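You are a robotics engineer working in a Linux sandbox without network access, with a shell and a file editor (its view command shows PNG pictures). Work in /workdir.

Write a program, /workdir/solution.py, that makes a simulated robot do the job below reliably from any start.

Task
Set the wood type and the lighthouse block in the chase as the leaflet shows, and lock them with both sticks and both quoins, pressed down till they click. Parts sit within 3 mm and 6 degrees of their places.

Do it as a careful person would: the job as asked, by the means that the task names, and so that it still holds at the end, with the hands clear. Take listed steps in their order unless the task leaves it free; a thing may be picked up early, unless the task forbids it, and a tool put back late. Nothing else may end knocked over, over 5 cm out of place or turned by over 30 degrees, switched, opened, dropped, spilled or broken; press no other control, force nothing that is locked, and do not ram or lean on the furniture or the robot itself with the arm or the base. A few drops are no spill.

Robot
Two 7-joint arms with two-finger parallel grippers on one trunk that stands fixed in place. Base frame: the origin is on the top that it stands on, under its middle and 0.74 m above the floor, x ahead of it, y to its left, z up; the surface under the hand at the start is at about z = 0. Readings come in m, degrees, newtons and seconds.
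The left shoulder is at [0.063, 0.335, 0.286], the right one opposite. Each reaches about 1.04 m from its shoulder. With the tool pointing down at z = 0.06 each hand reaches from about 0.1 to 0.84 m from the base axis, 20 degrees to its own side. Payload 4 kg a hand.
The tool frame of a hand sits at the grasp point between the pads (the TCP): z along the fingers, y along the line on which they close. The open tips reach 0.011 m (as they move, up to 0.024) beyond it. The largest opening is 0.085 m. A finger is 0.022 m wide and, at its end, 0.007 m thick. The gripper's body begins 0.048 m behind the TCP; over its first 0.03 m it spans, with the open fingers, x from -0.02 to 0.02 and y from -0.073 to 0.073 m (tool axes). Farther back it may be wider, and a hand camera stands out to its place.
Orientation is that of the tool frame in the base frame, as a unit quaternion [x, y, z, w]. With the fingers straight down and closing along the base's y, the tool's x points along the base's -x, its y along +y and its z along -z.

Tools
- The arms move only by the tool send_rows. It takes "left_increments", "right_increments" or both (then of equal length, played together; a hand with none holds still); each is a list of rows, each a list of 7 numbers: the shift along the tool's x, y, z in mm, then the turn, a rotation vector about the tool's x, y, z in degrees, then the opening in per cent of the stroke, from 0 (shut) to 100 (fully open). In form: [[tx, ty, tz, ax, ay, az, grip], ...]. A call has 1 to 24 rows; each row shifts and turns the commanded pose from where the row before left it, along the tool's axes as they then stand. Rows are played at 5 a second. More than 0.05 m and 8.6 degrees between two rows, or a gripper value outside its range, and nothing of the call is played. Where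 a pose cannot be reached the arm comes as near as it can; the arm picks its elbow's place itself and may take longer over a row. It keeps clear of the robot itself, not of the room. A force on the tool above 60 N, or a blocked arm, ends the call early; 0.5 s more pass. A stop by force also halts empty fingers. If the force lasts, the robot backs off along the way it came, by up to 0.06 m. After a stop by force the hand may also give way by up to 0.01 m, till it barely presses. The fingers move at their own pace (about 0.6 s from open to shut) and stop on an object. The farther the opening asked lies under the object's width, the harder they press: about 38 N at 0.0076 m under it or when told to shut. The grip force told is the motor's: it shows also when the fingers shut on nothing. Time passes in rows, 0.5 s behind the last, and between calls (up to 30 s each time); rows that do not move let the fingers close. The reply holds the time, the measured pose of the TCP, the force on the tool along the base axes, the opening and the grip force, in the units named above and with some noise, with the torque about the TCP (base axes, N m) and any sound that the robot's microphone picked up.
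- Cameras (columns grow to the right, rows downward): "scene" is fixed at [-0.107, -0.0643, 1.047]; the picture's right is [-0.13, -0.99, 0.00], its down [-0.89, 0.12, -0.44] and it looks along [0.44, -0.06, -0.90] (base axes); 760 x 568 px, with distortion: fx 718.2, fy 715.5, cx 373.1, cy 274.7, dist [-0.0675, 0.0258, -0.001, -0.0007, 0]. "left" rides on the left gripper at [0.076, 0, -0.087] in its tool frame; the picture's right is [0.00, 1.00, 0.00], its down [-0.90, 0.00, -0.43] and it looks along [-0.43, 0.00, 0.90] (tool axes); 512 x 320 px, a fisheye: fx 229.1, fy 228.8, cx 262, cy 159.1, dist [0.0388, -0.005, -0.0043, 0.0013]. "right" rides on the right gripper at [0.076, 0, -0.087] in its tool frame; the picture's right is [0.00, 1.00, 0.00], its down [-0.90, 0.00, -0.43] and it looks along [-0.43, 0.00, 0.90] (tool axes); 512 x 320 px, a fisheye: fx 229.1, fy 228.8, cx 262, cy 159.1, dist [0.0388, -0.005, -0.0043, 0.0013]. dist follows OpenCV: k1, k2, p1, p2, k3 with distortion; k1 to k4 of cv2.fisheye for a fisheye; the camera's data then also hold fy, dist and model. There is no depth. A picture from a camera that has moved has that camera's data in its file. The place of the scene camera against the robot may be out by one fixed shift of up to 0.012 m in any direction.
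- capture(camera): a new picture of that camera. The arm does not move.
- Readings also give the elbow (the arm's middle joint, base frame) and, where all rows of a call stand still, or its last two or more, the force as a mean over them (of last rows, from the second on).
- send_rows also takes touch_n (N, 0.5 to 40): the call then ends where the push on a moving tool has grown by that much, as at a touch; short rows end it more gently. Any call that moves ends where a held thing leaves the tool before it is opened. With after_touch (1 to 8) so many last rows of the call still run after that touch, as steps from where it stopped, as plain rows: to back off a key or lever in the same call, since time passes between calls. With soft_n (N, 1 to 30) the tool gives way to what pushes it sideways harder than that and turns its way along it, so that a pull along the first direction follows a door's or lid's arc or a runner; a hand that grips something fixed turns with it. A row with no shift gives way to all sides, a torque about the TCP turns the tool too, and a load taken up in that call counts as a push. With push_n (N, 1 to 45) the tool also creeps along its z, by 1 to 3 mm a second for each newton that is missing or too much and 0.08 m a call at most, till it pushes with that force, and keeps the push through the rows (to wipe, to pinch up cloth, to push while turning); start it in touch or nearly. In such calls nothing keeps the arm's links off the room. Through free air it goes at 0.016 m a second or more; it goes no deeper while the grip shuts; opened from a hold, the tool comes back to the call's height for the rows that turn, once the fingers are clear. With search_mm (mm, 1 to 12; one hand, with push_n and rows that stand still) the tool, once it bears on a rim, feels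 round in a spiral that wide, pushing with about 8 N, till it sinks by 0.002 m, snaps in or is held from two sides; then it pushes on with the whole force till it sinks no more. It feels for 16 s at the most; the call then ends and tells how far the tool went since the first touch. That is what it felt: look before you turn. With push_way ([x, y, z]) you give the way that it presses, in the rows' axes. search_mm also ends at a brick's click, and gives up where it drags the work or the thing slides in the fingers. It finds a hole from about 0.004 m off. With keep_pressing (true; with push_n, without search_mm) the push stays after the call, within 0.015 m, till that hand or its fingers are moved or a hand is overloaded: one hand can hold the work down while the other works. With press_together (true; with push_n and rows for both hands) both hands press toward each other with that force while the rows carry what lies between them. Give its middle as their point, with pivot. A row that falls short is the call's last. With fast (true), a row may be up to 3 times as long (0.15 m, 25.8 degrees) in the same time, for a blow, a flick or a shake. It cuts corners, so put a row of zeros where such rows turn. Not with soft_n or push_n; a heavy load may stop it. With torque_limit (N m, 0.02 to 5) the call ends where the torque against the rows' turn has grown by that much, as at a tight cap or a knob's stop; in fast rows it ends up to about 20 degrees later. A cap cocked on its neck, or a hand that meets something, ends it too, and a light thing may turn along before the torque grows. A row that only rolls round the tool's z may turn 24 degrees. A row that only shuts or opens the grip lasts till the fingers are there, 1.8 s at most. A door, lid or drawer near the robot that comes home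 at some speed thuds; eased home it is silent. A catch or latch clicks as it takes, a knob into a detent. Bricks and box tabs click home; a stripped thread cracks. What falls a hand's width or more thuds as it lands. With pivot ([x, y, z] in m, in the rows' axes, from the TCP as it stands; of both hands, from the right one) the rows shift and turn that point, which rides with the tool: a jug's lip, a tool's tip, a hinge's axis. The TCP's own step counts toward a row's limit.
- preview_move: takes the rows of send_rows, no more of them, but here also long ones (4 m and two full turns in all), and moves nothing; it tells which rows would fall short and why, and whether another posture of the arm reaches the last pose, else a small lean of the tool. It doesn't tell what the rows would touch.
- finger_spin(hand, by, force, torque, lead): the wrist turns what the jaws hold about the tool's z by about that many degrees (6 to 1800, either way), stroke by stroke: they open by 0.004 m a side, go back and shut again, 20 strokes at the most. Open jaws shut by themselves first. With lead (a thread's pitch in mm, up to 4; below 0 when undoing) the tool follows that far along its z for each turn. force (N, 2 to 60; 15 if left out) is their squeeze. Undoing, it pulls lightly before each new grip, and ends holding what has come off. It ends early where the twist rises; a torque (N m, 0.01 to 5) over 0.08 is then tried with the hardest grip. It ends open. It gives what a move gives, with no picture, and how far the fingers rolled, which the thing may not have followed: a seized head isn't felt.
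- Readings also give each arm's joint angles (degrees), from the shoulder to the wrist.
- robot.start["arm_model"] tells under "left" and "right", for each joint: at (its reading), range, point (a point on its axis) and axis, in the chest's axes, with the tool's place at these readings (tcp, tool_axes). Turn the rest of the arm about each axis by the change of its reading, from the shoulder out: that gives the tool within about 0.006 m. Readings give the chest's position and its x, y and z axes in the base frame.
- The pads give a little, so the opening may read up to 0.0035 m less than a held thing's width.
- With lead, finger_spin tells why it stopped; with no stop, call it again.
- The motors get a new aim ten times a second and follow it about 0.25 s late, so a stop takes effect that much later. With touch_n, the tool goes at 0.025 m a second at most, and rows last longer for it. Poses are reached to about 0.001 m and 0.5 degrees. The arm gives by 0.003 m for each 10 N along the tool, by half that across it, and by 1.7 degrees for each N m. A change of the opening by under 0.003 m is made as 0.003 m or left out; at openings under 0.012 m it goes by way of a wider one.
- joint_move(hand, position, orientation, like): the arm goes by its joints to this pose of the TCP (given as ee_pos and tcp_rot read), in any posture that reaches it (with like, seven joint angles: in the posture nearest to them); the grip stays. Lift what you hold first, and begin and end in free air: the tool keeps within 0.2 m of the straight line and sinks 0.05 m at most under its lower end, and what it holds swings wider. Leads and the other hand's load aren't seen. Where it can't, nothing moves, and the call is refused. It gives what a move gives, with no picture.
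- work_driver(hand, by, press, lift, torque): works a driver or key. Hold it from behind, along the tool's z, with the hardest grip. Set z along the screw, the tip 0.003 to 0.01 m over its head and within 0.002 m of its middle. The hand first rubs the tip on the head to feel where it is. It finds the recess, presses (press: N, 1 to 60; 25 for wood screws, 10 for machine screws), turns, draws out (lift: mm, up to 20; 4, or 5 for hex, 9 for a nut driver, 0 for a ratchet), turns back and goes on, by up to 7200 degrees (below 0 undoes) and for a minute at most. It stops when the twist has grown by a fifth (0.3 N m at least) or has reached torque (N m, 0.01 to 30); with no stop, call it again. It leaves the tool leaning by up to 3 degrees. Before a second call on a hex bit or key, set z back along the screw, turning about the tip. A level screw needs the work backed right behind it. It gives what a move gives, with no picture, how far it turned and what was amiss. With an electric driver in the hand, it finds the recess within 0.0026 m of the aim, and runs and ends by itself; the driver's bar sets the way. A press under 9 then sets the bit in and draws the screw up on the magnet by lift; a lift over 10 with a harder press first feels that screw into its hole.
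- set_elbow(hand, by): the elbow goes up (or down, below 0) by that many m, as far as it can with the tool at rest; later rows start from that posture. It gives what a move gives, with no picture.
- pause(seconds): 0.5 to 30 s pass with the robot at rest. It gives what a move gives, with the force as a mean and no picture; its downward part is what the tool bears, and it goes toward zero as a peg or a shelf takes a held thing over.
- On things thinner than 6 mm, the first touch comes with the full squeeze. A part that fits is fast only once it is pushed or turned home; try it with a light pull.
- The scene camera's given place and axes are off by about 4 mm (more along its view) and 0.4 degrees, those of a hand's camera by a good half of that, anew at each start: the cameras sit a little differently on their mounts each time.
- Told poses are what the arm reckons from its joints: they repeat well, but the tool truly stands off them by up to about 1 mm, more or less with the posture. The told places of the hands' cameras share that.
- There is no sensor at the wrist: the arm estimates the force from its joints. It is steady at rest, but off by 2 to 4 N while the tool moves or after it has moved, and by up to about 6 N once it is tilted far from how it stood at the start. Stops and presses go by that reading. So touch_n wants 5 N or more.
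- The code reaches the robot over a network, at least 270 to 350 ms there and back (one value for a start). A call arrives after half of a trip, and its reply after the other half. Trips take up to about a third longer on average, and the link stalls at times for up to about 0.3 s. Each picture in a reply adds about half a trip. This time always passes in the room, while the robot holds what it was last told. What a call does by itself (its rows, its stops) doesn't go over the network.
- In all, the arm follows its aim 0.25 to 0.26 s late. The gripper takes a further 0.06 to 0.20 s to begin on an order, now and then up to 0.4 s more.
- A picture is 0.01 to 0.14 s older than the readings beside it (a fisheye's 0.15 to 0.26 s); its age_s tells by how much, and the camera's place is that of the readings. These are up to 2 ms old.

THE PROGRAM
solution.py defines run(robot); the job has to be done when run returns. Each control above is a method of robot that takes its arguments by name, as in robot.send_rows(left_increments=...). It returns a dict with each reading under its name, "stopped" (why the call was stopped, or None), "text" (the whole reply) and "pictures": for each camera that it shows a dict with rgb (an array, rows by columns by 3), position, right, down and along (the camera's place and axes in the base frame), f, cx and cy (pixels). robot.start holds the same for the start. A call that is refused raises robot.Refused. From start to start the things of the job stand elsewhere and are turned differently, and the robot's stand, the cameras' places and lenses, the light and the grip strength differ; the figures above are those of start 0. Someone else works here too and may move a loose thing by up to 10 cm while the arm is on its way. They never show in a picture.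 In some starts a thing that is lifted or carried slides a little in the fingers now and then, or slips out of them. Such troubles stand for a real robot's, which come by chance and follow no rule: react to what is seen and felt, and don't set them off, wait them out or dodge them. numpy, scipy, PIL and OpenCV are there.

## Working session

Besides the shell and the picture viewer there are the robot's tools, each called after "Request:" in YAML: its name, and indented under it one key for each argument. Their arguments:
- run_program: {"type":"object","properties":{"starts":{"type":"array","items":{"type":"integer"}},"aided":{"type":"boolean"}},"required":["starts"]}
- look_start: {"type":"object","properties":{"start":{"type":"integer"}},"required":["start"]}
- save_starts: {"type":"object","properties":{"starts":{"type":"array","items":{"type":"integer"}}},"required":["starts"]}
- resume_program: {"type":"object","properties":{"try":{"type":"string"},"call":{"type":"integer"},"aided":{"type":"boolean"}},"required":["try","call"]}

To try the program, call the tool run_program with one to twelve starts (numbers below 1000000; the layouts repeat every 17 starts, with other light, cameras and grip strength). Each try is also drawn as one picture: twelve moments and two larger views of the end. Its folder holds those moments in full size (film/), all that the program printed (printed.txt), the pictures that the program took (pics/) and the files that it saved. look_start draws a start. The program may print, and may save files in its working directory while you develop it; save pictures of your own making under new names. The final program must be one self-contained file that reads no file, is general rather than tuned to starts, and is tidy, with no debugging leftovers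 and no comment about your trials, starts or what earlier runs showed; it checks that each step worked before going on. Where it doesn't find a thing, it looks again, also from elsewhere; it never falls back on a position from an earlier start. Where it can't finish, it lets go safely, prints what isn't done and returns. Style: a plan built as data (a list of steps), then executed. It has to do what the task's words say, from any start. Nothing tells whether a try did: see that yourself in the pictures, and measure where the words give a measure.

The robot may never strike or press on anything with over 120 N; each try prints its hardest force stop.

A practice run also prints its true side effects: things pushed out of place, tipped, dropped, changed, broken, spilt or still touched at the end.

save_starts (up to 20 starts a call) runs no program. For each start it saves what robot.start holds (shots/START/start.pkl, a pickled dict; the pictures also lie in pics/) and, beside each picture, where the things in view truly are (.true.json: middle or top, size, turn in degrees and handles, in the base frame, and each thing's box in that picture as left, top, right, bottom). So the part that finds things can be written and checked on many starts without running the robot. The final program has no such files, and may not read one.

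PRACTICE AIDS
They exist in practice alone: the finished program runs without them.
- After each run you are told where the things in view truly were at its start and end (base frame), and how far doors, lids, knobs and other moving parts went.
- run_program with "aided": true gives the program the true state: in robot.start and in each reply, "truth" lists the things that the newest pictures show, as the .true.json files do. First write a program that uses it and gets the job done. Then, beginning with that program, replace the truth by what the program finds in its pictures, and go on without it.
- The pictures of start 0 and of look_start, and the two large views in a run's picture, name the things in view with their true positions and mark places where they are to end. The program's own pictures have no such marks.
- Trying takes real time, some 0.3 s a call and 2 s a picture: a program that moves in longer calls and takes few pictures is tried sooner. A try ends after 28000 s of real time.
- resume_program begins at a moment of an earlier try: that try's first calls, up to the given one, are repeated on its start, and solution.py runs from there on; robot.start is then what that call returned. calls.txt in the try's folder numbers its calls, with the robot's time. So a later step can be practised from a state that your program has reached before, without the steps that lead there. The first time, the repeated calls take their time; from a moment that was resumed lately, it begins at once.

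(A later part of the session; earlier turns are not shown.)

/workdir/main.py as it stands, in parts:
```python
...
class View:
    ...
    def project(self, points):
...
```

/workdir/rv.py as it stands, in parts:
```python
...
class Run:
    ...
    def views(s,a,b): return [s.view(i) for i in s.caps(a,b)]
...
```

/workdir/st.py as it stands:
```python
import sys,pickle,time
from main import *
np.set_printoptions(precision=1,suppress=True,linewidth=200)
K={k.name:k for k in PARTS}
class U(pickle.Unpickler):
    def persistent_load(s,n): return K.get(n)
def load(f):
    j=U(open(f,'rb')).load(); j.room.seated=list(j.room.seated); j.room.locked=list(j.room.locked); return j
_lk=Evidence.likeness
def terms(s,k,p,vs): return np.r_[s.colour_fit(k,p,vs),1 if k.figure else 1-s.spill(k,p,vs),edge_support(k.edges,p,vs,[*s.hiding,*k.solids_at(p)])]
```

```bash
cd /workdir; grep -v '^   chase' runs/020_start93/trace.txt | cut -c1-160 | sed -n '/^451-4/,/^643-655/p' | head -70; grep -n 'CERTAIN\|LIKELY\|FAINT\|DOUBTFUL' src/c_w_find.py src/e_room.py; cat src/e_room.py
```

```text
451-453 inspect ss 0.73 [ 394. -413.   18.] lean 0 turns 0
453-458 pick right w 13.9/14.0 tz -1.00
FAULT drop at [131.  46.  55.]
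458-461 insert SETBACK
Setback: let go on purpose.
463-467 inspect ss 0.70 [107.  16.   7.] lean 0 turns 2
467-476 pick left w 18.7/19.0 tz -0.87
  felt [-0.  0. -1.] 1.0
476-482 put_down 
482-488 inspect None
511-511 find_loose sq0.58 lq0.58 ss0.23 t=1912
488-511 survey 
511-513 inspect ss 0.58 [370.  21.  44.] lean 0 turns 1
513-514 pick SETBACK
Setback: the right arm was stopped: the arm fell short.
515-527 inspect None
551-551 find_loose sq0.57 lq0.64 ss0.19 t=2118
527-551 survey 
551-565 inspect ss 0.25 [ 249. -128.   15.] lean 7 turns 0
565-565 set_free SETBACK
Setback: no hand can get at the short stick.
566-578 inspect ss 0.24 [191. -78.  16.] lean 0 turns 0
578-578 set_free SETBACK
Setback: no hand can get at the short stick.
579-591 inspect ss 0.24 [ 250. -127.   13.] lean 4 turns 0
591-591 set_free SETBACK
Setback: no hand can get at the short stick.
592-604 inspect ss 0.24 [190. -78.  16.] lean 4 turns 0
604-604 set_free SETBACK
Setback: no hand can get at the short stick.
605-616 inspect ss 0.24 [192. -76.  14.] lean 26 turns 0
616-616 set_free SETBACK
Setback: no hand can get at the short stick.
617-629 inspect ss 0.24 [191. -79.  16.] lean 1 turns 0
629-629 set_free SETBACK
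Setback: no hand can get at the short stick.
630-642 inspect ss 0.22 [ 239. -119.   15.] lean 3 turns 0
642-642 set_free SETBACK
Setback: no hand can get at the short stick.
643-655 inspect ss 0.24 [369.  20.  44.] lean 0 turns 1
src/c_w_find.py:7:CERTAIN, LIKELY, FAINT, DOUBTFUL = 0.42, 0.3, 0.2, 0.15
src/c_w_find.py:249:                    accept(sightings, CERTAIN)
src/c_w_find.py:250:            accept(pending, DOUBTFUL if thorough else LIKELY)


# ---------------------------------------------------------------------------------------------
# The room
# ---------------------------------------------------------------------------------------------

CAMERA_AT = np.array([76.0, 0.0, -87.0])
CAMERA_AIM = np.array([-0.24, 0.0, 0.97])

# Spheres (x, y, z, radius) in the tool frame: linkage, housing, camera and wrist.
HAND_SPHERES = np.array(
    [(0, y, -66, 21) for y in (-54, -27, 0, 27, 54)]
    + [(0, 0, -105, 42), (0, 0, -145, 44), (0, 0, -195, 48), (0, 0, -250, 48), (0, 0, -310, 55)]
    + [(82, 0, -100, 23), (66, 0, -130, 22), (55, -25, -165, 28), (55, 25, -165, 28)], float)


def finger_back(height):
    """Thickness of a finger at some height above its tip."""
    return np.interp(height, (6.0, 6.1, 38.0, 45.0), (7.0, 12.5, 12.5, 32.0))


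def finger_points(opening):
    heights = np.array([0, 6, 6.1, 14, 22, 30, 38, 45.0])
    points = [(x, side * (opening / 2 + share * back), tip_reach(opening) - height)
              for side in (-1, 1) for height, back in zip(heights, finger_back(heights))
              for share in (0, 1) for x in (-11, -4, 4, 11)]
    return np.array(points)


def clearance(poses, points, boxes, radii=0.0, table=True):
    """For each pose, the least distance from the points that it carries to the boxes and the table."""
    poses = np.asarray(poses).reshape(-1, 4, 4)
    carried = points @ poses[:, :3, :3].transpose(0, 2, 1) + poses[:, None, :3, 3]
    least = (carried[..., 2] - radii).min(axis=1) if table else np.full(len(poses), 1e3)
    centre = carried.mean(axis=1)
    spread = np.linalg.norm(points - points.mean(axis=0), axis=1).max() + np.max(radii)
    for box in boxes:
        near = box.distance(centre) - spread < np.minimum(least, 30)
        if near.any():
            least[near] = np.minimum(least[near], (box.distance(carried[near]) - radii).min(axis=1))
    return least


def hand_clearance(poses, boxes):
    return clearance(poses, HAND_SPHERES[:, :3], boxes, HAND_SPHERES[:, 3])


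def looking_at(point, distance, yaw, pitch, aside=0.0):
    """The tool pose that has a point in the free middle of the hand camera's picture, or to one side of it."""
    pose = upright_tool(yaw, pitch)
    return moved(pose, point - apply(pose, CAMERA_AT + distance * unit(CAMERA_AIM + aside * Y)))


# The camera pole with its foot and bracket, and the columns of the arms.
ROBOT_BODY = [Box.spanning((-150, -45, 0), (10, 45, 900)), Post.spanning((-56, -56, -20), (56, 56, 130)),
              Box.spanning((0, -34, 80), (77, 34, 130)),
              Box.spanning((10, 285, 0), (110, 385, 350)), Box.spanning((10, -385, 0), (110, -285, 350))]
TABLE_LOW, TABLE_HIGH = np.array([50.0, -720.0]), np.array([620.0, 520.0])


class Clutter:
    """Shelves and cloths, as the cells of space that look blue or yellow from every side."""
    LOW, HIGH, CELL = np.array([60, -900, 7.5]), np.array([760, 700, 140]), 15.0

    def __init__(self):
        axes = (np.arange(a, b, self.CELL) for a, b in zip(self.LOW, self.HIGH))
        self.cells = np.stack(np.meshgrid(*axes, indexing="ij"), axis=-1)
        self.seen, self.filled = np.zeros((2, *self.cells.shape[:3]))
        self.field = np.full(self.seen.shape, 1e3)

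    def carve(self, views, hiding):
        for view in views:
            seen = view.sees(self.cells, hiding)
            self.seen += seen
            self.filled += seen * view.sample(view.colours["clutter"], view.project(self.cells))
        solid = ndimage.binary_opening(self.filled > 0.8 * self.seen + 0.3, np.ones((3, 3, 1)))
        if solid.any():
            self.field = self.CELL * (ndimage.distance_transform_edt(~solid) - ndimage.distance_transform_edt(solid))

    def distance(self, points):
        index = np.moveaxis((points - self.LOW) / self.CELL, -1, 0)
        inside = ndimage.map_coordinates(self.field, index.reshape(3, -1), order=1, mode="nearest")
        return inside.reshape(points.shape[:-1]) + np.maximum(points[..., 2] - self.HIGH[2], 0)


class Room:
    """What is believed to stand where."""

    def __init__(self):
        self.chase = None
        self.boards, self.easel = [], []
        self.clutter = Clutter()
        self.loose, self.seated, self.locked = {}, [], []

    def contents(self, without=None):
        """The parts that are set, as boxes in the chase's frame."""
        return [solid for kind in self.seated if kind is not without for solid in kind.solids_at(kind.place)]

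    def forme(self, pose=None, without=None):
        """The chase's walls and the parts in it."""
        return placed(self.chase if pose is None else pose, CHASE_WALLS + self.contents(without))

    def ground(self):
        return [*self.boards, Box.spanning((-OUTER_X, -OUTER_Y, -40), (OUTER_X, OUTER_Y, FLOOR), self.chase)]

    def screens(self, without=None):
        """What may hide a loose part from a camera."""
        return [*self.easel, *ROBOT_BODY, *self.forme(without=without)]

    def evidence(self, views, without=None, depth=3):
        return Evidence(views, self.screens(without), self.ground() + self.forme(without=without), depth)

    def spots_on_forme(self, near, radius):
        """Where to look for a part that has fallen on the type or on the rim."""
        grid = itertools.product(np.linspace(-85, 85, 6), np.linspace(-54, 54, 4), [38])
        return [(spot, ("wood", "brown", "red")) for spot in sorted(
            apply(self.chase, list(grid)), key=lambda spot: length(spot - near)) if length(spot - near) < radius]

    def obstacles(self, without=None):
        return [*self.ground(), *self.screens(without), self.clutter,
                *(one.box for one in self.loose.values() if one.kind is not without)]

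    def neighbours(self, sighting):
        """The loose parts that lie within a hand's reach of one, the nearest first."""
        outline = apply(sighting.pose, sighting.kind.edges.points)
        gaps = {kind: one.box.distance(outline).min() for kind, one in self.loose.items() if kind is not sighting.kind}
        return [kind for kind in sorted(gaps, key=gaps.get) if gaps[kind] < 45]

    def beside_chase(self, points):
        """How far points are, seen from above, outside the chase's rim."""
        return Box(self.chase, np.array([OUTER_X, OUTER_Y, 999])).distance(points)

    def in_chase(self, pose):
        return inverse(self.chase) @ pose
```

```bash
cd /workdir; cat src/c_w_find.py; cat rv.py; cat devrun.py
```

```text
# ---------------------------------------------------------------------------------------------
# Finding things
# ---------------------------------------------------------------------------------------------

CERTAIN, LIKELY, FAINT, DOUBTFUL = 0.42, 0.3, 0.2, 0.15
LEAFLET_SLOPE = 62.0


@dataclass(eq=False)
class Sighting:
    kind: Kind
    pose: np.ndarray
    score: float = 1.0

    @property
    def box(self):
        return Box(self.pose, self.kind.half)

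    @property
    def centre(self):
        return self.pose[:3, 3]

    @property
    def outline(self):
        return apply(self.pose, 1.1 * self.kind.corners)

    def overlaps(self, other):
        return other.box.distance(apply(self.pose, self.kind.skin[::5] * 0.7)).min() < -2


def best_first(sightings):
    return sorted(sightings, key=lambda one: -one.score)


class Plan:
    """The pictures' colours laid on a level plane over a part of the table, to search them."""

    def __init__(self, views, low, high, height, pitch, hiding=()):
        self.height, self.pitch = height, pitch
        x, y = np.meshgrid(*(np.arange(a, b, pitch) for a, b in zip(low, high)))
        self.points = points = np.dstack([x, y, np.full(x.shape, height)])
        self.seen = np.full(x.shape, 1e-5, np.float32)
        sums = {name: np.zeros_like(self.seen) for name in views[0].colours}
        for view in views:
            steep = unit(view.pose[:3, 3] - points)[..., 2]
            near = steep > 0.5
            weight = steep[near] ** 10 * view.sees(points[near], hiding)
            pixels = view.project(points[near])
            self.seen[near] += weight
            for name, total in sums.items():
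                total[near] += weight * view.sample(view.colours[name], pixels)
        self.colours = {name: total / self.seen for name, total in sums.items()}
        self.toward = unit(views[0].pose[:3, 3] - points.mean(axis=(0, 1))) if len(views) == 1 else Z

    def blurred(self, values, width):
        return cv2.GaussianBlur(values.astype(np.float32), (0, 0), width / self.pitch)

    @cached_property
    def spectra(self):
        return {name: fft.rfft2(values) for name, values in self.colours.items()}

    def agreement(self, kind, poses):
        """For each of the poses, shifted to each cell, how well the colours agree with the thing."""
        toward = self.toward @ poses[:, :3, :3]
        skin, inked, halo = kind.skin[::3], kind.inked[::3], kind.halo[::2]
        far = 500 * toward[:, None]
        area = np.maximum(toward @ kind.normals[::3].T, 0) * ~kind.solids[0].blocks(far, skin)
        facing = np.einsum("nkj,aj->kan", kind.edges.faces, toward)
        rim = np.where(kind.edges.inked, np.minimum(*facing), np.maximum(*facing)) > 0.12
        marks = [(kind.colour, skin, area * ~inked, 1.0), ("edge", kind.edges.points, rim, 1.0),
                 ("ink", skin, area * inked, 1.0) if kind.figure
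                 else (kind.colour, halo, ~kind.body.blocks(far, halo - far), -1.0)]
        total, (rows, columns) = 0, self.seen.shape
        for name, points, weights, sign in marks:
            which, point = np.nonzero(weights)
            laid = np.einsum("nij,nj->ni", poses[which, :3, :3], points[point]) + poses[which, :3, 3]
            flat = laid[:, :2] - (laid[:, 2:] - self.height) * self.toward[:2] / self.toward[2]
            x, y = np.round(flat / self.pitch).astype(int).T
            stencils = np.zeros((len(poses), rows, columns), np.float32)
            shares = sign * weights[which, point] / (weights.sum(axis=1)[which] + 4)
            np.add.at(stencils, (which, -y % rows, -x % columns), shares.astype(np.float32))
            total = total + fft.rfft2(stencils) * self.spectra[name]
        return fft.irfft2(total, (rows, columns))

    def guesses(self, kind, stance, count=1, base=5.0, near=None):
        """The likeliest poses of a thing that rests in a given stance, each with a rough score."""
        rest = shift(z=base + kind.height(stance) / 2) @ stance
        repeats = any((stance @ flip)[2, :3] @ stance[2, :3] > 0.99 for flip in kind.symmetries[1:])
        step = np.degrees(2.2 * self.pitch / np.linalg.norm(apply(stance, kind.corners)[0, :2]))
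        poses = np.array([turn(Z, yaw) @ rest for yaw in np.arange(0, 180 if repeats else 360, min(step, 12))])
        scores = self.agreement(kind, poses)
        best, found = scores.max(axis=0), []
        if near is not None:
            best[np.linalg.norm(self.points - near, axis=2) > kind.half.max() + 5] = -1
        for _ in range(count):
            peak = np.unravel_index(best.argmax(), best.shape)
            pose = shift(*self.points[peak][:2]) @ poses[scores[:, peak[0], peak[1]].argmax()]
            found.append(Sighting(kind, pose, best[peak]))
            best[np.linalg.norm(self.points - self.points[peak], axis=2) < 8 * kind.grain ** 2] = -1
        return found


@dataclass
class Evidence:
    """Pictures, the boxes that may hide a thing in them, and those that it may rest on."""
    views: list
    hiding: list = field(default_factory=list)
    ground: list = None
    depth: int = 3

    def views_of(self, pose, count=None):
        """The pictures that show most of the space round a pose from near by."""
        points = pose[:3, 3] + corners((-15, -15, 0), (15, 15, 8))
        merits = [view.sees(points).mean() ** 2 / np.linalg.norm(view.pose[:3, 3] - pose[:3, 3]) ** 3
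                  for view in self.views]
        return [self.views[k] for k in np.argsort(merits)[::-1][:count or self.depth]
                if merits[k] >= 0.04 * max(merits)]

    def colour_fit(self, kind, pose, views):
        """The shares of a thing's bare and inked surface that show the right colour."""
        skin, normals = apply(pose, kind.skin), kind.normals @ pose[:3, :3].T
        shown, asked = np.array([0.0, 4.0 if kind.figure else 8.0]), np.array([1.0, 8.0])
        for view in views:
            eye, pixels = view.pose[:3, 3], view.project(skin)
            area = np.maximum((normals * unit(eye - skin)).sum(axis=1) - 0.15, 0)
            area *= view.sees(skin, [*self.hiding, *kind.solids_at(pose)]) * (250 / length(eye - pose[:3, 3])) ** 2
            excused = 0.85 * view.sample(view.colours["washed out"], pixels) * (not kind.figure)
            for k, (colour, share) in enumerate(((kind.colour, ~kind.inked), ("ink", kind.inked))):
                fits = view.sample(view.colours[colour], pixels[share])
                shown[k] += fits @ area[share]
                asked[k] += (1 - excused[share] * (1 - fits)) @ area[share]
        return shown / asked

    def spill(self, kind, pose, views):
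        """How much a thing's colour goes on beyond one of its sides, as it would on a larger thing."""
        halo, spilt, asked = apply(pose, kind.halo), np.zeros(6), np.full(6, 4.0)
        for view in views:
            eye = view.pose[:3, 3]
            beside = ~Box(pose, kind.half + 2.5 * kind.grain).blocks(eye, 2 * halo - eye)
            beside &= view.sees(halo, self.hiding)
            spilt += (beside * view.sample(view.colours[kind.colour], view.project(halo))) @ kind.halo_sides
            asked += beside @ kind.halo_sides
        return (spilt / asked).max()

    def likeness(self, kind, pose, views):
        """How well the pictures agree with a thing at this pose, from 0 to 1."""
        bare, inked = self.colour_fit(kind, pose, views)
        spill = 0 if kind.figure else self.spill(kind, pose, views)
        support = edge_support(kind.edges, pose, views, [*self.hiding, *kind.solids_at(pose)])
        in_view = np.max([view.sees(apply(pose, kind.corners)) for view in views], axis=0).mean()
        return (0.5 + in_view / 2) * support * bare ** 2 * inked * (1 - spill)

    def plausibility(self, kind, pose):
        """Less than 1 for a thing that would float, be sunk in the ground or lean on nothing."""
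        if self.ground is None:
            return 1.0
        points = apply(pose, np.r_[kind.corners, kind.edges.points, kind.skin[::4]])
        table, step = points[:, 2].min(), min(box.distance(points).min() for box in self.ground)
        lean = ramp(lean_of(pose), 0.3, 1.5) * (0.04 if max(table, step) < 3.5 else 0.2)
        height = min(table, step)
        return max(np.exp(-(height / 6) ** 2), 0.5 * (height > 0)) * (1 - lean)

    def sight(self, kind, pose, sigma=FREE, reaches=(6, 4, 2, 2), count=None, axes=np.eye(3)):
        """Fit a thing to the pictures, starting from a guess."""
        views = self.views_of(pose, count)
        pose = fit(kind.edges, pose, views, sigma, reaches, self.hiding, kind.solids, axes)
        return Sighting(kind, pose, self.likeness(kind, pose, views) * self.plausibility(kind, pose))

    def resting(self, kind, pose):
        """Sightings of a thing that lies level near this pose, on the table or on a ground box."""
        ray = self.views_of(pose)[0].pose[:3, 3] - pose[:3, 3]
        bases = {0, *(round(box.top) for box in self.ground if box.distance(pose[:3, 3]) < 35)}
        level = levelled(pose)
        return [self.sight(kind, moved(level, ray / ray[2] * (base + kind.height(level) / 2 - pose[2, 3])), LEVEL)
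                for base in bases]

    def polish(self, sighting):
        """Try level, tilted and shifted variants of a sighting, as a part may lean on something."""
        kind = sighting.kind
        for _ in range(4):
            pose = sighting.pose
            ray = unit(self.views_of(pose)[0].pose[:3, 3] - pose[:3, 3])
            trials = [moved(pose, side * 5 * ray) for side in (-1, 0, 1)]
            for axis in np.argsort(np.abs(pose[2, :3]))[:2]:
                angle = min(24, np.degrees(7 / np.delete(kind.half, axis).max()))
                trials += [pose @ turn(np.eye(3)[axis], side * angle) for side in (-1, 1)]
            tries = [sighting, *self.resting(kind, pose)]
            if kind.taper:
                trials.append(pose @ turn(X, 180))
                tries += self.resting(kind, trials[-1])
            best = best_first(tries + [self.sight(kind, trial) for trial in trials])[0]
            settled, sighting = best.score < 1.04 * sighting.score, best
            if settled:
                break
        return sighting

    def spots(self, low, high):
        """Places where something of the parts' colours stands out from the ground, and its colour."""
        plan = Plan(self.views, low, high, 12.0, 3.0, self.hiding)
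        edge = plan.colours["edge"].copy()
        for box in self.ground:
            edge[np.abs(Box(box.pose, box.half + 50 * Z).distance(plan.points)) < 6] = 0
        near = {name: plan.blurred(plan.colours[name], 8) for name in ("wood", "brown", "red")}
        interest = plan.blurred(edge * ramp(sum(near.values()), 0.1, 0.4), 10)
        peaks = (interest == cv2.dilate(interest, np.ones((7, 7)))) & (interest > 0.07)
        return [(plan.points[peak] + 5 * Z,
                 [name for name in near if near[name][peak] > (0.25 if name == "wood" else 0.15)])
                for peak in sorted(zip(*np.nonzero(peaks)), key=lambda peak: -interest[peak])]

    def explain(self, spot, kinds, thorough):
        """Sightings of these kinds at a spot, best first: as they mostly lie, or in any stance."""
        guesses = []
        for view in self.views_of(shift(*spot), 2 if thorough else 1):
            plans = {}
            for kind in kinds:
                span = 48 if kind.half.max() < 30 else 96 if kind.half.max() < 50 else 180
                if span not in plans:
                    plans[span] = Plan([view], spot[:2] - span, spot[:2] + span, spot[2] + 3,
                                       2 + span // 120, self.hiding)
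                leaning = [turn(axis, 28 * side) for axis in (X, Y) for side in (-1, 1)] * (kind in LETTERS)
                for stance in kind.stances + leaning if thorough else kind.stances[:1 if kind.figure else 2]:
                    guesses += plans[span].guesses(kind, stance, base=spot[2] - 12, near=spot)
        guesses = best_first(guesses)
        chosen = [one for colour in ("wood", "brown", "red")
                  for one in [one for one in guesses if one.kind.colour == colour][:14 if thorough else 8]]
        tries = best_first(
            best_first(self.resting(one.kind, one.pose) + [self.sight(one.kind, one.pose)])[0] for one in chosen)
        return best_first(self.polish(one) for one in tries[:4 if thorough else 2]
                          if one.score > max(0.04, 0.6 * tries[0].score))

    def find_parts(self, kinds, spots, found=()):
        """Search the spots for those of the kinds that are not among the found ones."""
        found, pending = list(found), []

        def accept(sightings, least):
            for one in best_first(sightings):
                if one.score > least and not any(one.kind is other.kind or one.overlaps(other) for other in found):
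                    found.append(one)

        for thorough in (False, True):
            for spot, colours in spots:
                missing = [kind for kind in kinds
                           if kind.colour in colours and all(one.kind is not kind for one in found)]
                if missing and all(one.box.distance(spot) > 10 for one in found):
                    sightings = self.explain(spot, missing, thorough)
                    pending += sightings
                    accept(sightings, CERTAIN)
            accept(pending, DOUBTFUL if thorough else LIKELY)
        return found

    def find_flat(self, kind, plan, count):
        """The best sightings of a large thing that lies flat on the table."""
        tries = [self.sight(kind, guess.pose @ flip, LEVEL, (7, 6, 5, 4, 3))
                 for guess in plan.guesses(kind, np.eye(4), count, base=0)
                 for flip in (np.eye(4), turn(Z, 180))]
        return best_first(tries)

    def find_leaflet(self, plan):
        """The leaflet on its easel, found by the paper's foot and fitted to its outline."""
        foot = Kind("foot of the leaflet", (420, 30, 2), "grey")
        foot.halo = foot.halo[foot.halo[:, 1] > -14]
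        sheet = Kind("leaflet", (420, 300, 1), "grey")
        outline = ring_lines(rectangle(-210, -150, 210, 150), 0)
        sheet.edges = line_edges([(a, b, Z, Z) for a, b, _, _ in outline], 8)
        rising = shift(0, -12, -1) @ turn(X, LEAFLET_SLOPE) @ shift(y=150)
        tries = [self.sight(sheet, guess.pose @ turn(Z, 180) @ rising, (5, 15, 0.1, 0.1, 0.1, 10), (9, 6, 4, 3), 4)
                 for guess in plan.guesses(foot, np.eye(4), 12, base=0)]
        return max(tries, key=lambda one: one.score)
"""helpers to get at the views and states of a run"""
import sys,pickle,glob,re
from st import *
from dv import draw,TN
from mont import mont
class Run:
    def __init__(s,name):
        s.dir=sorted(glob.glob('/workdir/runs/%s'%name))[-1]; s.L=pickle.load(open(s.dir+'/log.pkl','rb')); s.B=s.L[0][1].get('base',0)
        s.states=sorted(int(f.split('_')[-1][:-4]) for f in glob.glob(s.dir+'/state_*.pkl'))
        s.cams={a.side:a.camera for a in s.job(10**6).arms}
    def job(s,i): return load(s.dir+'/state_%d.pkl'%max([n for n in s.states if n<=i] or s.states[:1]))
    def caps(s,a,b): return [i for i in range(a,min(b+1,len(s.L)+s.B)) if s.L[i-s.B][0]=='capture']
    def view(s,i):
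        n,k,r=s.L[i-s.B]; h=k['camera']; v=View(r['pictures'][h],s.cams[h]); v.raw=r['pictures'][h]['rgb']; v.side=h; v.i=i
        v.hide_gripper(s.L[i-s.B-1][2][h+'_grip_width']*1000); v.tag=r['tag']; v.truth={q['name']:q for q in r.get('truth') or []}; return v
    def views(s,a,b): return [s.view(i) for i in s.caps(a,b)]
def true_poses(kind,q):
    """candidate poses that agree with a truth record (tilt 0/90/180 only)"""
    c=np.array(q['centre'])*1000; h=1000*np.diff(q['foot_top_z'])[0]; out=[]
    for st in STANCES:
        if abs(kind.height(st)-h)<2 and abs(np.degrees(np.arccos(st[2,2]))-q['tilt'])<5:
            out+=[shift(*c)@turn(Z,q['yaw']+a)@st for a in ((0,) if q['tilt']<5 else range(0,360,15))]
    return out
def show(vs,kind,pose,r=50,cols=5,extra=()):
    mont([draw(v,[(kind.edges,pose,[Box(pose@b.pose,b.half) for b in kind.solids]),*extra],3,(pose[:3,3],r),True) for v in vs],'/workdir/v/a.png',cols,1)
import sys,time,traceback,pickle,copy,glob,os; sys.path.insert(0,'/workdir')
import main; from main import *; from rec import Rec
np.set_printoptions(precision=1,suppress=True,linewidth=200)
LOG=open('trace.txt','w'); T0=time.time(); JOB=[None]; BASE=[0]
def nm(k): return k.name[7:] if k in LETTERS else ''.join(w[0] for w in k.name.split())
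def log(*a): print(*a,file=LOG,flush=True)
class P(pickle.Pickler):
    def persistent_id(s,o):
        if isinstance(o,Kind) and o in PARTS: return o.name
        if isinstance(o,Rec): return 'robot'
def dump(job,f):

    with open(f,'wb') as o: P(o).dump(job)

def load(f,r):
    class U(pickle.Unpickler):
        def persistent_load(s,n): return r if n=='robot' else next(k for k in PARTS if k.name==n)
    job=U(open(f,'rb')).load(); JOB[0]=job; return job
def instrument(r):
    N=lambda:len(r.log)-1+BASE[0]
    def tag():
        j=JOB[0]
        return j and dict(chase=j.room.chase,held={a.side:(a.held[0].name,a.held[1]) for a in j.arms if a.held},aim={a.side:a.aim for a in j.arms})
    r.tagger=tag
    def wrap(cls,name,after):
        f=getattr(cls,name,None)
        if f is None: return
        def g(s,*a,**k):
            n=N()
            if cls is Job: JOB[0]=s
            if name=='do': dump(s,'state_%d.pkl'%n)
            try: x=f(s,*a,**k)
            except Setback as e: log('%d-%d'%(n,N()),name,'SETBACK'); raise
            log('%d-%d'%(n,N()),name,after(s,x,*a)); return x
        setattr(cls,name,g)
    def st(x): return 'None' if not x else '%s %.2f %s lean %.0f turns %d'%(nm(x.kind),x.score,x.centre.round(),lean_of(x.pose),turns_needed(x.kind,x.pose))
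    wrap(Job,'find_loose',lambda s,x,*a:' '.join('%s%.2f'%(nm(k),v.score) for k,v in s.room.loose.items())+' t=%.0f'%(time.time()-T0))
    wrap(Job,'inspect',lambda s,x,*a:st(x))
    wrap(Job,'pick',lambda s,x,arm,si,g:'%s w %.1f/%.1f tz %.2f'%(arm.side,arm.width,g.width,arm.pose[2,2]))
    f=Job.check_grip
    def cg(s,arm,view):
        b=arm.held[1]; x=f(s,arm,view); d=arm.held[1]; log('   grip %.2f'%Evidence([view]).likeness(arm.held[0],view.tool@d,[view]),d[:3,3]-b[:3,3],np.degrees(vector_of(d[:3,:3]@b[:3,:3].T))); return x
    Job.check_grip=cg
    h=Job.track_chase
    def tc(s,*a):
        b=s.room.chase; h(s,*a); d=inverse(b)@s.room.chase; log('   chase %.2f'%edge_support(CHASE_EDGES,s.room.chase,a[0],[*(a[1] if len(a)>1 else []),*s.room.forme()]),d[:2,3],'yaw %.2f'%yaw_of(d))
    Job.track_chase=tc
    ff=Job.feel
    def fe(s,arm,goal,way,*a,**k):
        try: return ff(s,arm,goal,way,*a,**k)
        finally: log('  felt',np.round(inverse(s.room.chase)[:3,:3]@way),round((arm.pose[:3,3]-goal[:3,3])@way,1))
    Job.feel=fe
    mp=Job.misplacement
    def mis(s,k,pose):
        o,a=mp(s,k,pose)
        if length(o)<60: log('  off',nm(k),o,round(a,1))
        return o,a
    Job.misplacement=mis
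    if os.path.exists('/workdir/faults.txt'): faults()
    for n in('is_home','put_down','set_aside','insert','shove','press','survey','calibrate_camera','set_free'): wrap(Job,n,lambda s,x,*a:'' if x is None else x)
    wrap(Job,'do',lambda s,x,step:'%s %s t=%.0f'%(nm(step.kind),x,time.time()-T0))
    main.print=lambda *a:(log(*a),str(a[0]).startswith(('  ','Setback')) or print(str(a[0])[:50]))
def faults():
    """practice only: let go of parts over the chase, to try out the recovery"""
    ins=Job.insert; done=set(); P,mode=map(float,open('/workdir/faults.txt').read().split()); rng=[None]
    def insert(s,arm,step):
        if rng[0] is None: rng[0]=np.random.default_rng(int(abs(s.room.chase[0,3])*100)); 
        r=rng[0]
        if step.kind not in done:
            done.add(step.kind)
            if r.random()<P:
                hover=moved(s.tool_for(step,arm.held[1],step.entry()[0]),(0,0,22))
                for _ in range(200):
                    t=frame((turn(Z,r.uniform(-50,50))@hover)[:3,:3],apply(s.room.chase,(r.uniform(-105,105),r.uniform(-75,75),hover[2,3]+r.uniform(0,15))))
                    if mode:
                        u=r.random(); room=s.room; others=list(room.loose.values())
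                        if mode==2: p=np.array([r.uniform(95,150),r.choice([r.uniform(-90,90),r.uniform(-90,90),r.uniform(-450,400)]),0])
                        elif u<0.4 and room.boards:
                            b=room.boards[r.integers(len(room.boards))]; q=r.uniform(-1,1,2); q[r.integers(2)]=r.choice([-1,1]); p=apply(b.pose,(*(q*b.half[:2]),0))
                        elif u<0.7 and others: p=others[r.integers(len(others))].centre+r.uniform(-25,25,3)
                        elif u<0.85: q=r.uniform(-1,1,2); q[r.integers(2)]=r.choice([-1,1]); p=apply(room.chase,(*(q*(112,80)),0))
                        else: p=room.chase[:3,3]+(r.uniform(100,170),r.uniform(-150,150),0)
                        t=frame((turn(Z,r.uniform(-180,180))@turn(X,r.uniform(-25,25))@turn(Y,r.uniform(-35,35))@hover)[:3,:3],(p[0],p[1],r.uniform(70,100)-25*(mode==2)))
                        if p[0]<150 and mode!=2 or hand_clearance(t,room.obstacles())[0]<15 or clearance(t,apply(arm.held[1],step.kind.edges.points),room.obstacles())[0]<10 or not arm.reaches([t,moved(t,(0,0,30))]): continue
                    if arm.reaches([t]) and s.planner.route(arm,t): break
                s.travel(arm,t); arm.fingers(arm.width+25); arm.opening=0; log('FAULT drop at',t[:3,3].round() if mode else s.room.in_chase(t)[:3,3])
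                raise Setback('let go on purpose')
        return ins(s,arm,step)
    Job.insert=insert
    if mode==2:
        hold=Planner.hold; forced=set(); r2=np.random.default_rng()
        def h(s,step,pose):
            if step.kind not in forced:
                forced.add(step.kind)
                if r2.random()<0.3: log('FORCED nudge',nm(step.kind),pose[:3,3]); return None
            return hold(s,step,pose)
        Planner.hold=h
def run(robot,body=None):
    r=Rec(robot); r.log[0][1]['base']=BASE[0]; instrument(r)
    try: (body or main.run)(r)
    except Exception: traceback.print_exc(limit=-4,file=sys.stdout); traceback.print_exc(file=LOG)
    finally: r.save(); print('calls',len(r.log),'t %.0f cpu %.0f MB %d'%(time.time()-T0,time.process_time(),__import__('resource').getrusage(0).ru_maxrss/1024))
def resume(robot,state,count=99,prepare=None):
    BASE[0]=int(state.split('_')[-1][:-4])
    def body(r):
        job=load(state,r)
        if prepare: prepare(job)
        for step in [s for s in PLAN if s.kind not in job.room.seated][:count]:
            if not job.do(step): break
        job.withdraw()
    run(robot,body)
```

```bash
cd /workdir; cat > q1.py <<'E'
from rv import *
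R=Run('020_start93')
vs=R.views(482,488)+R.views(511,527)
print([v.i for v in vs])
for v in vs[:1]+vs[-1:]: print(v.truth.keys() and {k:(np.round(np.array(q['centre'])*1000),q['yaw'],q['tilt']) for k,q in v.truth.items() if 'stick' in k})
import cv2
c=np.array([370,21,44.])
out=[]
for v in vs:
    p=v.project(c[None])[0].astype(int)
    im=cv2.copyMakeBorder(v.raw,100,100,100,100,cv2.BORDER_CONSTANT)
    x,y=np.clip(p,0,[511,319])
    out.append(cv2.resize(im[y:y+200,x:x+200],(300,300),interpolation=cv2.INTER_CUBIC))
while len(out)%4: out.append(out[0]*0)
cv2.imwrite('v/a.png',np.vstack([np.hstack(out[i:i+4]) for i in range(0,len(out),4)])[...,::-1])
E
python q1.py; sed -n 1,210p src/b_parts.py
```

```text
[484, 486, 488, 511, 513, 517, 519, 522, 524, 527]
{'short stick': (array([370.,  20.,  44.]), 160.0, 90), 'long stick': (array([ 220., -104.,   16.]), -39.0, 180)}
{'short stick': (array([370.,  20.,  44.]), 160.0, 90), 'long stick': (array([ 220., -104.,   16.]), -39.0, 180)}


# ---------------------------------------------------------------------------------------------
# Models of the chase and the parts
# ---------------------------------------------------------------------------------------------

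@dataclass
class Edges:
    """Points along a model's edges, with the edge's direction and the normals of its two faces."""
    points: np.ndarray
    along: np.ndarray
    faces: np.ndarray
    inked: np.ndarray

    def __add__(self, other):
        return Edges(*(np.concatenate([a, b]) for a, b in zip(vars(self).values(), vars(other).values())))


def line_edges(lines, spacing, inked=False):
    """Edges from (start, end, first face normal, second face normal) tuples."""
    rows = []
    for start, end, first, second in lines:
        start, end = np.array(start, float), np.array(end, float)
        count = max(1, round(np.linalg.norm(end - start) / spacing))
        rows += [(start + (k + 0.5) / count * (end - start), unit(end - start), (first, second), inked)
                 for k in range(count)]
    return Edges(*(np.array(column) for column in zip(*rows)))


def ring_lines(ring, height, lid=Z):
    """The level edges of a prism whose outline runs with the material on its left."""
    return [((*a, height), (*b, height), lid, unit(np.array([b[1] - a[1], a[0] - b[0], 0.0])))
            for a, b in zip(ring, [*ring[1:], ring[0]])]


def rectangle(left, bottom, right, top):
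    return [(left, bottom), (right, bottom), (right, top), (left, top)]


def box_skin(box, spacing):
    """Points spread over a box's faces, clear of its edges, and their normals."""
    spans = [np.linspace(-1, 1, max(2, int(2 * half / spacing))) * max(half - 0.7 * spacing, 0)
             for half in box.half]
    points, normals = [], []
    for axis, side in itertools.product(range(3), (-1, 1)):
        face = list(itertools.product(*spans[:axis], [side * box.half[axis]], *spans[axis + 1:]))
        points += face
        normals += [side * np.eye(3)[axis]] * len(face)
    return apply(box.pose, points), np.array(normals)


def box_lines(low, high):
    ring = rectangle(*low[:2], *high[:2])
    top, foot = ring_lines(ring, high[2]), ring_lines(ring, low[2], -Z)
    return top + foot + [(foot[k][0], top[k][0], top[k - 1][3], top[k][3]) for k in range(4)]


# The chase's frame lies on the table under its middle; x runs along the lines of type, y up the forme.
FLOOR, WALL = 6.0, 20.0
LEFT, RIGHT, BOTTOM, TOP = -88.8, 76.8, -45.4, 57.5
LONG_NOTCH, LONG_NOTCH_DEPTH = (-41.35, 15.45), -59.5
SHORT_NOTCH, SHORT_NOTCH_DEPTH = (-6.9, 33.9), 91.0
OUTER_X, OUTER_Y = 103.0, 71.5

CHASE_RING = [(LEFT, TOP), (RIGHT, TOP), (RIGHT, SHORT_NOTCH[1]), (SHORT_NOTCH_DEPTH, SHORT_NOTCH[1]),
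              (SHORT_NOTCH_DEPTH, SHORT_NOTCH[0]), (RIGHT, SHORT_NOTCH[0]), (RIGHT, BOTTOM),
              (LONG_NOTCH[1], BOTTOM), (LONG_NOTCH[1], LONG_NOTCH_DEPTH),
              (LONG_NOTCH[0], LONG_NOTCH_DEPTH), (LONG_NOTCH[0], BOTTOM), (LEFT, BOTTOM)]
CHASE_EDGES = line_edges(
    ring_lines(CHASE_RING, WALL) + [(a, b, side, side) for a, b, _, side in ring_lines(CHASE_RING, FLOOR)]
    + ring_lines(rectangle(-OUTER_X, -OUTER_Y, OUTER_X, OUTER_Y), WALL), 4)
CHASE_WALLS = [Box.spanning((x0, y0, 0), (x1, y1, WALL)) for x0, y0, x1, y1 in (
    (-OUTER_X, -OUTER_Y, LEFT, OUTER_Y), (-OUTER_X, TOP, OUTER_X, OUTER_Y),
    (SHORT_NOTCH_DEPTH, -OUTER_Y, OUTER_X, OUTER_Y), (-OUTER_X, -OUTER_Y, OUTER_X, LONG_NOTCH_DEPTH),
    (RIGHT, SHORT_NOTCH[1], OUTER_X, OUTER_Y), (RIGHT, -OUTER_Y, OUTER_X, SHORT_NOTCH[0]),
    (LONG_NOTCH[1], -OUTER_Y, OUTER_X, BOTTOM), (-OUTER_X, -OUTER_Y, LONG_NOTCH[0], BOTTOM))]


def arc(x, y, across, along, start, end):
    """Points on a slightly squared ellipse, as the bowls of the letters are cut."""
    angles = np.radians(np.linspace(start, end, 1 + int(abs(end - start) / 15)))
    rays = np.c_[np.cos(angles), np.sin(angles)]
    return [tuple(point) for point in np.sign(rays) * np.abs(rays) ** 0.72 * (across, along) + (x, y)]


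def mirrored(half):
    """A whole outline from its right half, given from the bottom up."""
    return [*half, *((-x, y) for x, y in reversed(half) if x)]


@dataclass(eq=False)
class Kind:
    """A box-shaped thing: its size, colour, place in the chase and the inked figure on its face.

    The figure stands out by relief; plain is the part of the face that bears no finer lines.
    A wedge is thinner at its foot by twice the taper.
    """
    name: str
    size: tuple
    colour: str
    place: np.ndarray = None
    figure: list = field(default_factory=list)
    relief: float = 0.0
    two_way: bool = False
    plain: tuple = (-99, -99, 99, 99)
    taper: float = 0.0

    def __post_init__(self):
        self.size = np.array(self.size, float)
        self.half = self.size / 2
        self.corners = corners(-self.half, self.half)
        self.grain = max(1.0, np.sqrt(self.size[0] * self.size[1]) / 55)
        shoulder = self.half - self.relief * Z
        self.body = Box.spanning(-self.half, shoulder)
        self.solids = [self.body]
        self.edges = line_edges(box_lines(-self.half, shoulder), 3.5 * self.grain)
        self.skin, self.normals = box_skin(self.body, 2.5 * self.grain)
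        points, normals = box_skin(self.body, 4 * self.grain)
        self.halo = points + 4.5 * self.grain * normals
        self.halo_sides = (normals @ np.r_[np.eye(3), -np.eye(3)].T > 0.5).astype(float)
        self.inked = np.zeros(len(self.skin), bool)
        if self.figure:
            self.cut_figure()
        if self.taper:
            self.cut_wedge()
        self.has_face = bool(self.figure or self.taper)
        axes = (X, Y, Z) if not self.has_face else (Z,) if self.two_way else ()
        self.symmetries = [np.eye(4), *(turn(axis, 180) for axis in axes)]

    def cut_figure(self):
        top, face = self.half[2], self.normals[:, 2] > 0.5
        depth = np.array([[cv2.pointPolygonTest(np.float32(ring), tuple(point[:2]), True)
                           for ring in self.figure] for point in self.skin])
        self.inked = face & ((depth > 0).sum(axis=1) % 2 == 1)
        self.skin[face, 2] = top
        within = ((self.skin[:, :2] > self.plain[:2]) & (self.skin[:, :2] < self.plain[2:])).all(axis=1)
        plain = ~face | within & (np.abs(depth).min(axis=1) > 1.2)
        outline = [line for ring in self.figure for line in ring_lines(ring, top)]
        self.edges += line_edges(
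            [(a, b, Z, unit(0.13 * Z - side)) for a, b, _, side in outline]
            + [(a - self.relief * Z, b - self.relief * Z, Z, unit(0.13 * Z + side))
               for a, b, _, side in outline], 3 * self.grain, inked=True)
        walls = line_edges(outline, 2.5)
        count = len(walls.points) if self.relief else 0
        self.skin = np.r_[self.skin[plain], walls.points[:count] - 0.4 * self.relief * Z]
        self.normals = np.r_[self.normals[plain], walls.faces[:count, 1]]
        self.inked = np.r_[self.inked[plain], np.ones(count, bool)]

    def cut_wedge(self):
        for points in (self.edges.points, self.skin, self.halo):
            points[:, 1] *= 1 - self.taper / self.half[1] * (self.half[2] - points[:, 2]) / self.size[2]
        for normals in (self.edges.faces, self.normals):
            normals[..., 2] -= np.abs(normals[..., 1]) * self.taper / self.size[2]
        self.solids = [Box(np.eye(4), self.half - self.taper * Y)]

    def box(self, pose):
        return Box(pose, self.half)

    def solids_at(self, pose):
        return placed(pose, self.solids)

    def height(self, pose):
        return np.abs(pose[2, :3]) @ self.size

    @cached_property
    def stances(self):
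        """The ways in which it can rest that look different, face up first."""
        found = []
        for stance in (np.eye(4), turn(X, 90), turn(Y, 90), turn(Y, -90), turn(X, -90), turn(X, 180)):
            if not any((other @ flip)[2, :3] @ stance[2, :3] > 0.9
                       for other in found for flip in self.symmetries):
                found.append(stance)
        return found


def letter(name, width, left, row, figure, two_way=False):
    place = shift(LEFT + left + width / 2, TOP - 22.2 - 44.1 * row, FLOOR + 11.5)
    return Kind("letter " + name, (width, 44, 23), "wood", place, figure, 3.0, two_way)


LETTER_W = letter("W", 41, 0, 0, [mirrored(
    [(0, 3.5), (5.5, -19), (11.2, -19), (18.2, 19), (12.2, 19), (7.9, -5.4), (3, 19)])])
LETTER_O = letter("O", 30, 41, 0, [arc(0, 0, 13, 19.2, 0, 345), arc(0, 0, 6.3, 12.5, 345, 0)], True)
LETTER_L = letter("L", 23, 71, 0, [[(-9.6, -19), (9.3, -19), (9.3, 19), (2.7, 19), (2.7, -12.4), (-9.6, -12.4)]])
LETTER_E = letter("E", 25, 0, 1, [[
    (-10.2, -19), (10, -19), (10, 19), (-10.2, 19), (-10.2, 12.4), (3.3, 12.4), (3.3, 3.2), (-7, 3.2),
    (-7, -3.2), (3.3, -3.2), (3.3, -12.4), (-10.2, -12.4)]])
LETTER_D = letter("D", 28, 25, 1, [[(11.9, -19), (11.9, 19), *arc(3, 0, 15, 19, 90, 270)],
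                                   [(5.4, 12.4), (5.4, -12.4), *arc(3, 0, 8.4, 12.4, 270, 90)]])
LETTER_I = letter("I", 14.5, 53, 1, [rectangle(-3.3, -19, 3.3, 19)], True)
LETTER_T = letter("T", 26.5, 67.5, 1, [mirrored([(3.3, -19), (3.3, 12.4), (11, 12.4), (11, 19)])])
LIGHTHOUSE = Kind("lighthouse block", (56, 88, 23), "wood", shift(LEFT + 122.4, TOP - 44.2, FLOOR + 11.5), [
    mirrored([(20.8, -26.2), (12.3, -18), (8.7, -17.8), (7.8, -8.5)]), mirrored([(6.9, -2.4), (6.1, 6.5)]),
    mirrored([(5.2, 12.3), (4.5, 21), (7.3, 21), (7.3, 23)]), mirrored([(6.6, 30.5), (0, 36.5)]),
    [(-23.2, 22), (-9, 27.1), (-23.2, 32)], [(23.2, 32), (9, 27.1), (23.2, 22)]],
    plain=(-23, -26, 23, 39))
LONG_STICK = Kind("long stick", (165, 14, 19), "brown", shift((LEFT + RIGHT) / 2, BOTTOM + 7.1, FLOOR + 9.5))
SHORT_STICK = Kind("short stick", (88, 14, 19), "brown", shift(RIGHT - 7.1, TOP - 44.3, FLOOR + 9.5) @ turn(Z, 90))
LONG_QUOIN = Kind("long quoin", (56, 14, 22), "red", shift(np.mean(LONG_NOTCH), BOTTOM - 7, FLOOR + 11),
                  two_way=True, taper=2.0)
SHORT_QUOIN = Kind("short quoin", (40, 14, 22), "red", shift(RIGHT + 7, np.mean(SHORT_NOTCH), FLOOR + 11) @ turn(Z, 90),
                   two_way=True, taper=2.0)
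LETTERS = [LETTER_W, LETTER_O, LETTER_L, LETTER_E, LETTER_D, LETTER_I, LETTER_T]
PARTS = [*LETTERS, LIGHTHOUSE, LONG_STICK, SHORT_STICK, LONG_QUOIN, SHORT_QUOIN]

BOARD = Kind("board", (220, 250, 9), "wood")
CHASE = Kind("chase", (2 * OUTER_X, 2 * OUTER_Y, WALL), "grey")
CHASE.edges = replace(CHASE_EDGES, points=CHASE_EDGES.points - WALL / 2 * Z)
CHASE_LOOKALIKES = [shift(x, y) @ turn(Z, yaw) for x in (-12, 0, 12) for y in (-12, 0, 12) for yaw in (0, 180)]
CHASE.solids = placed(shift(z=-WALL / 2), CHASE_WALLS)
```

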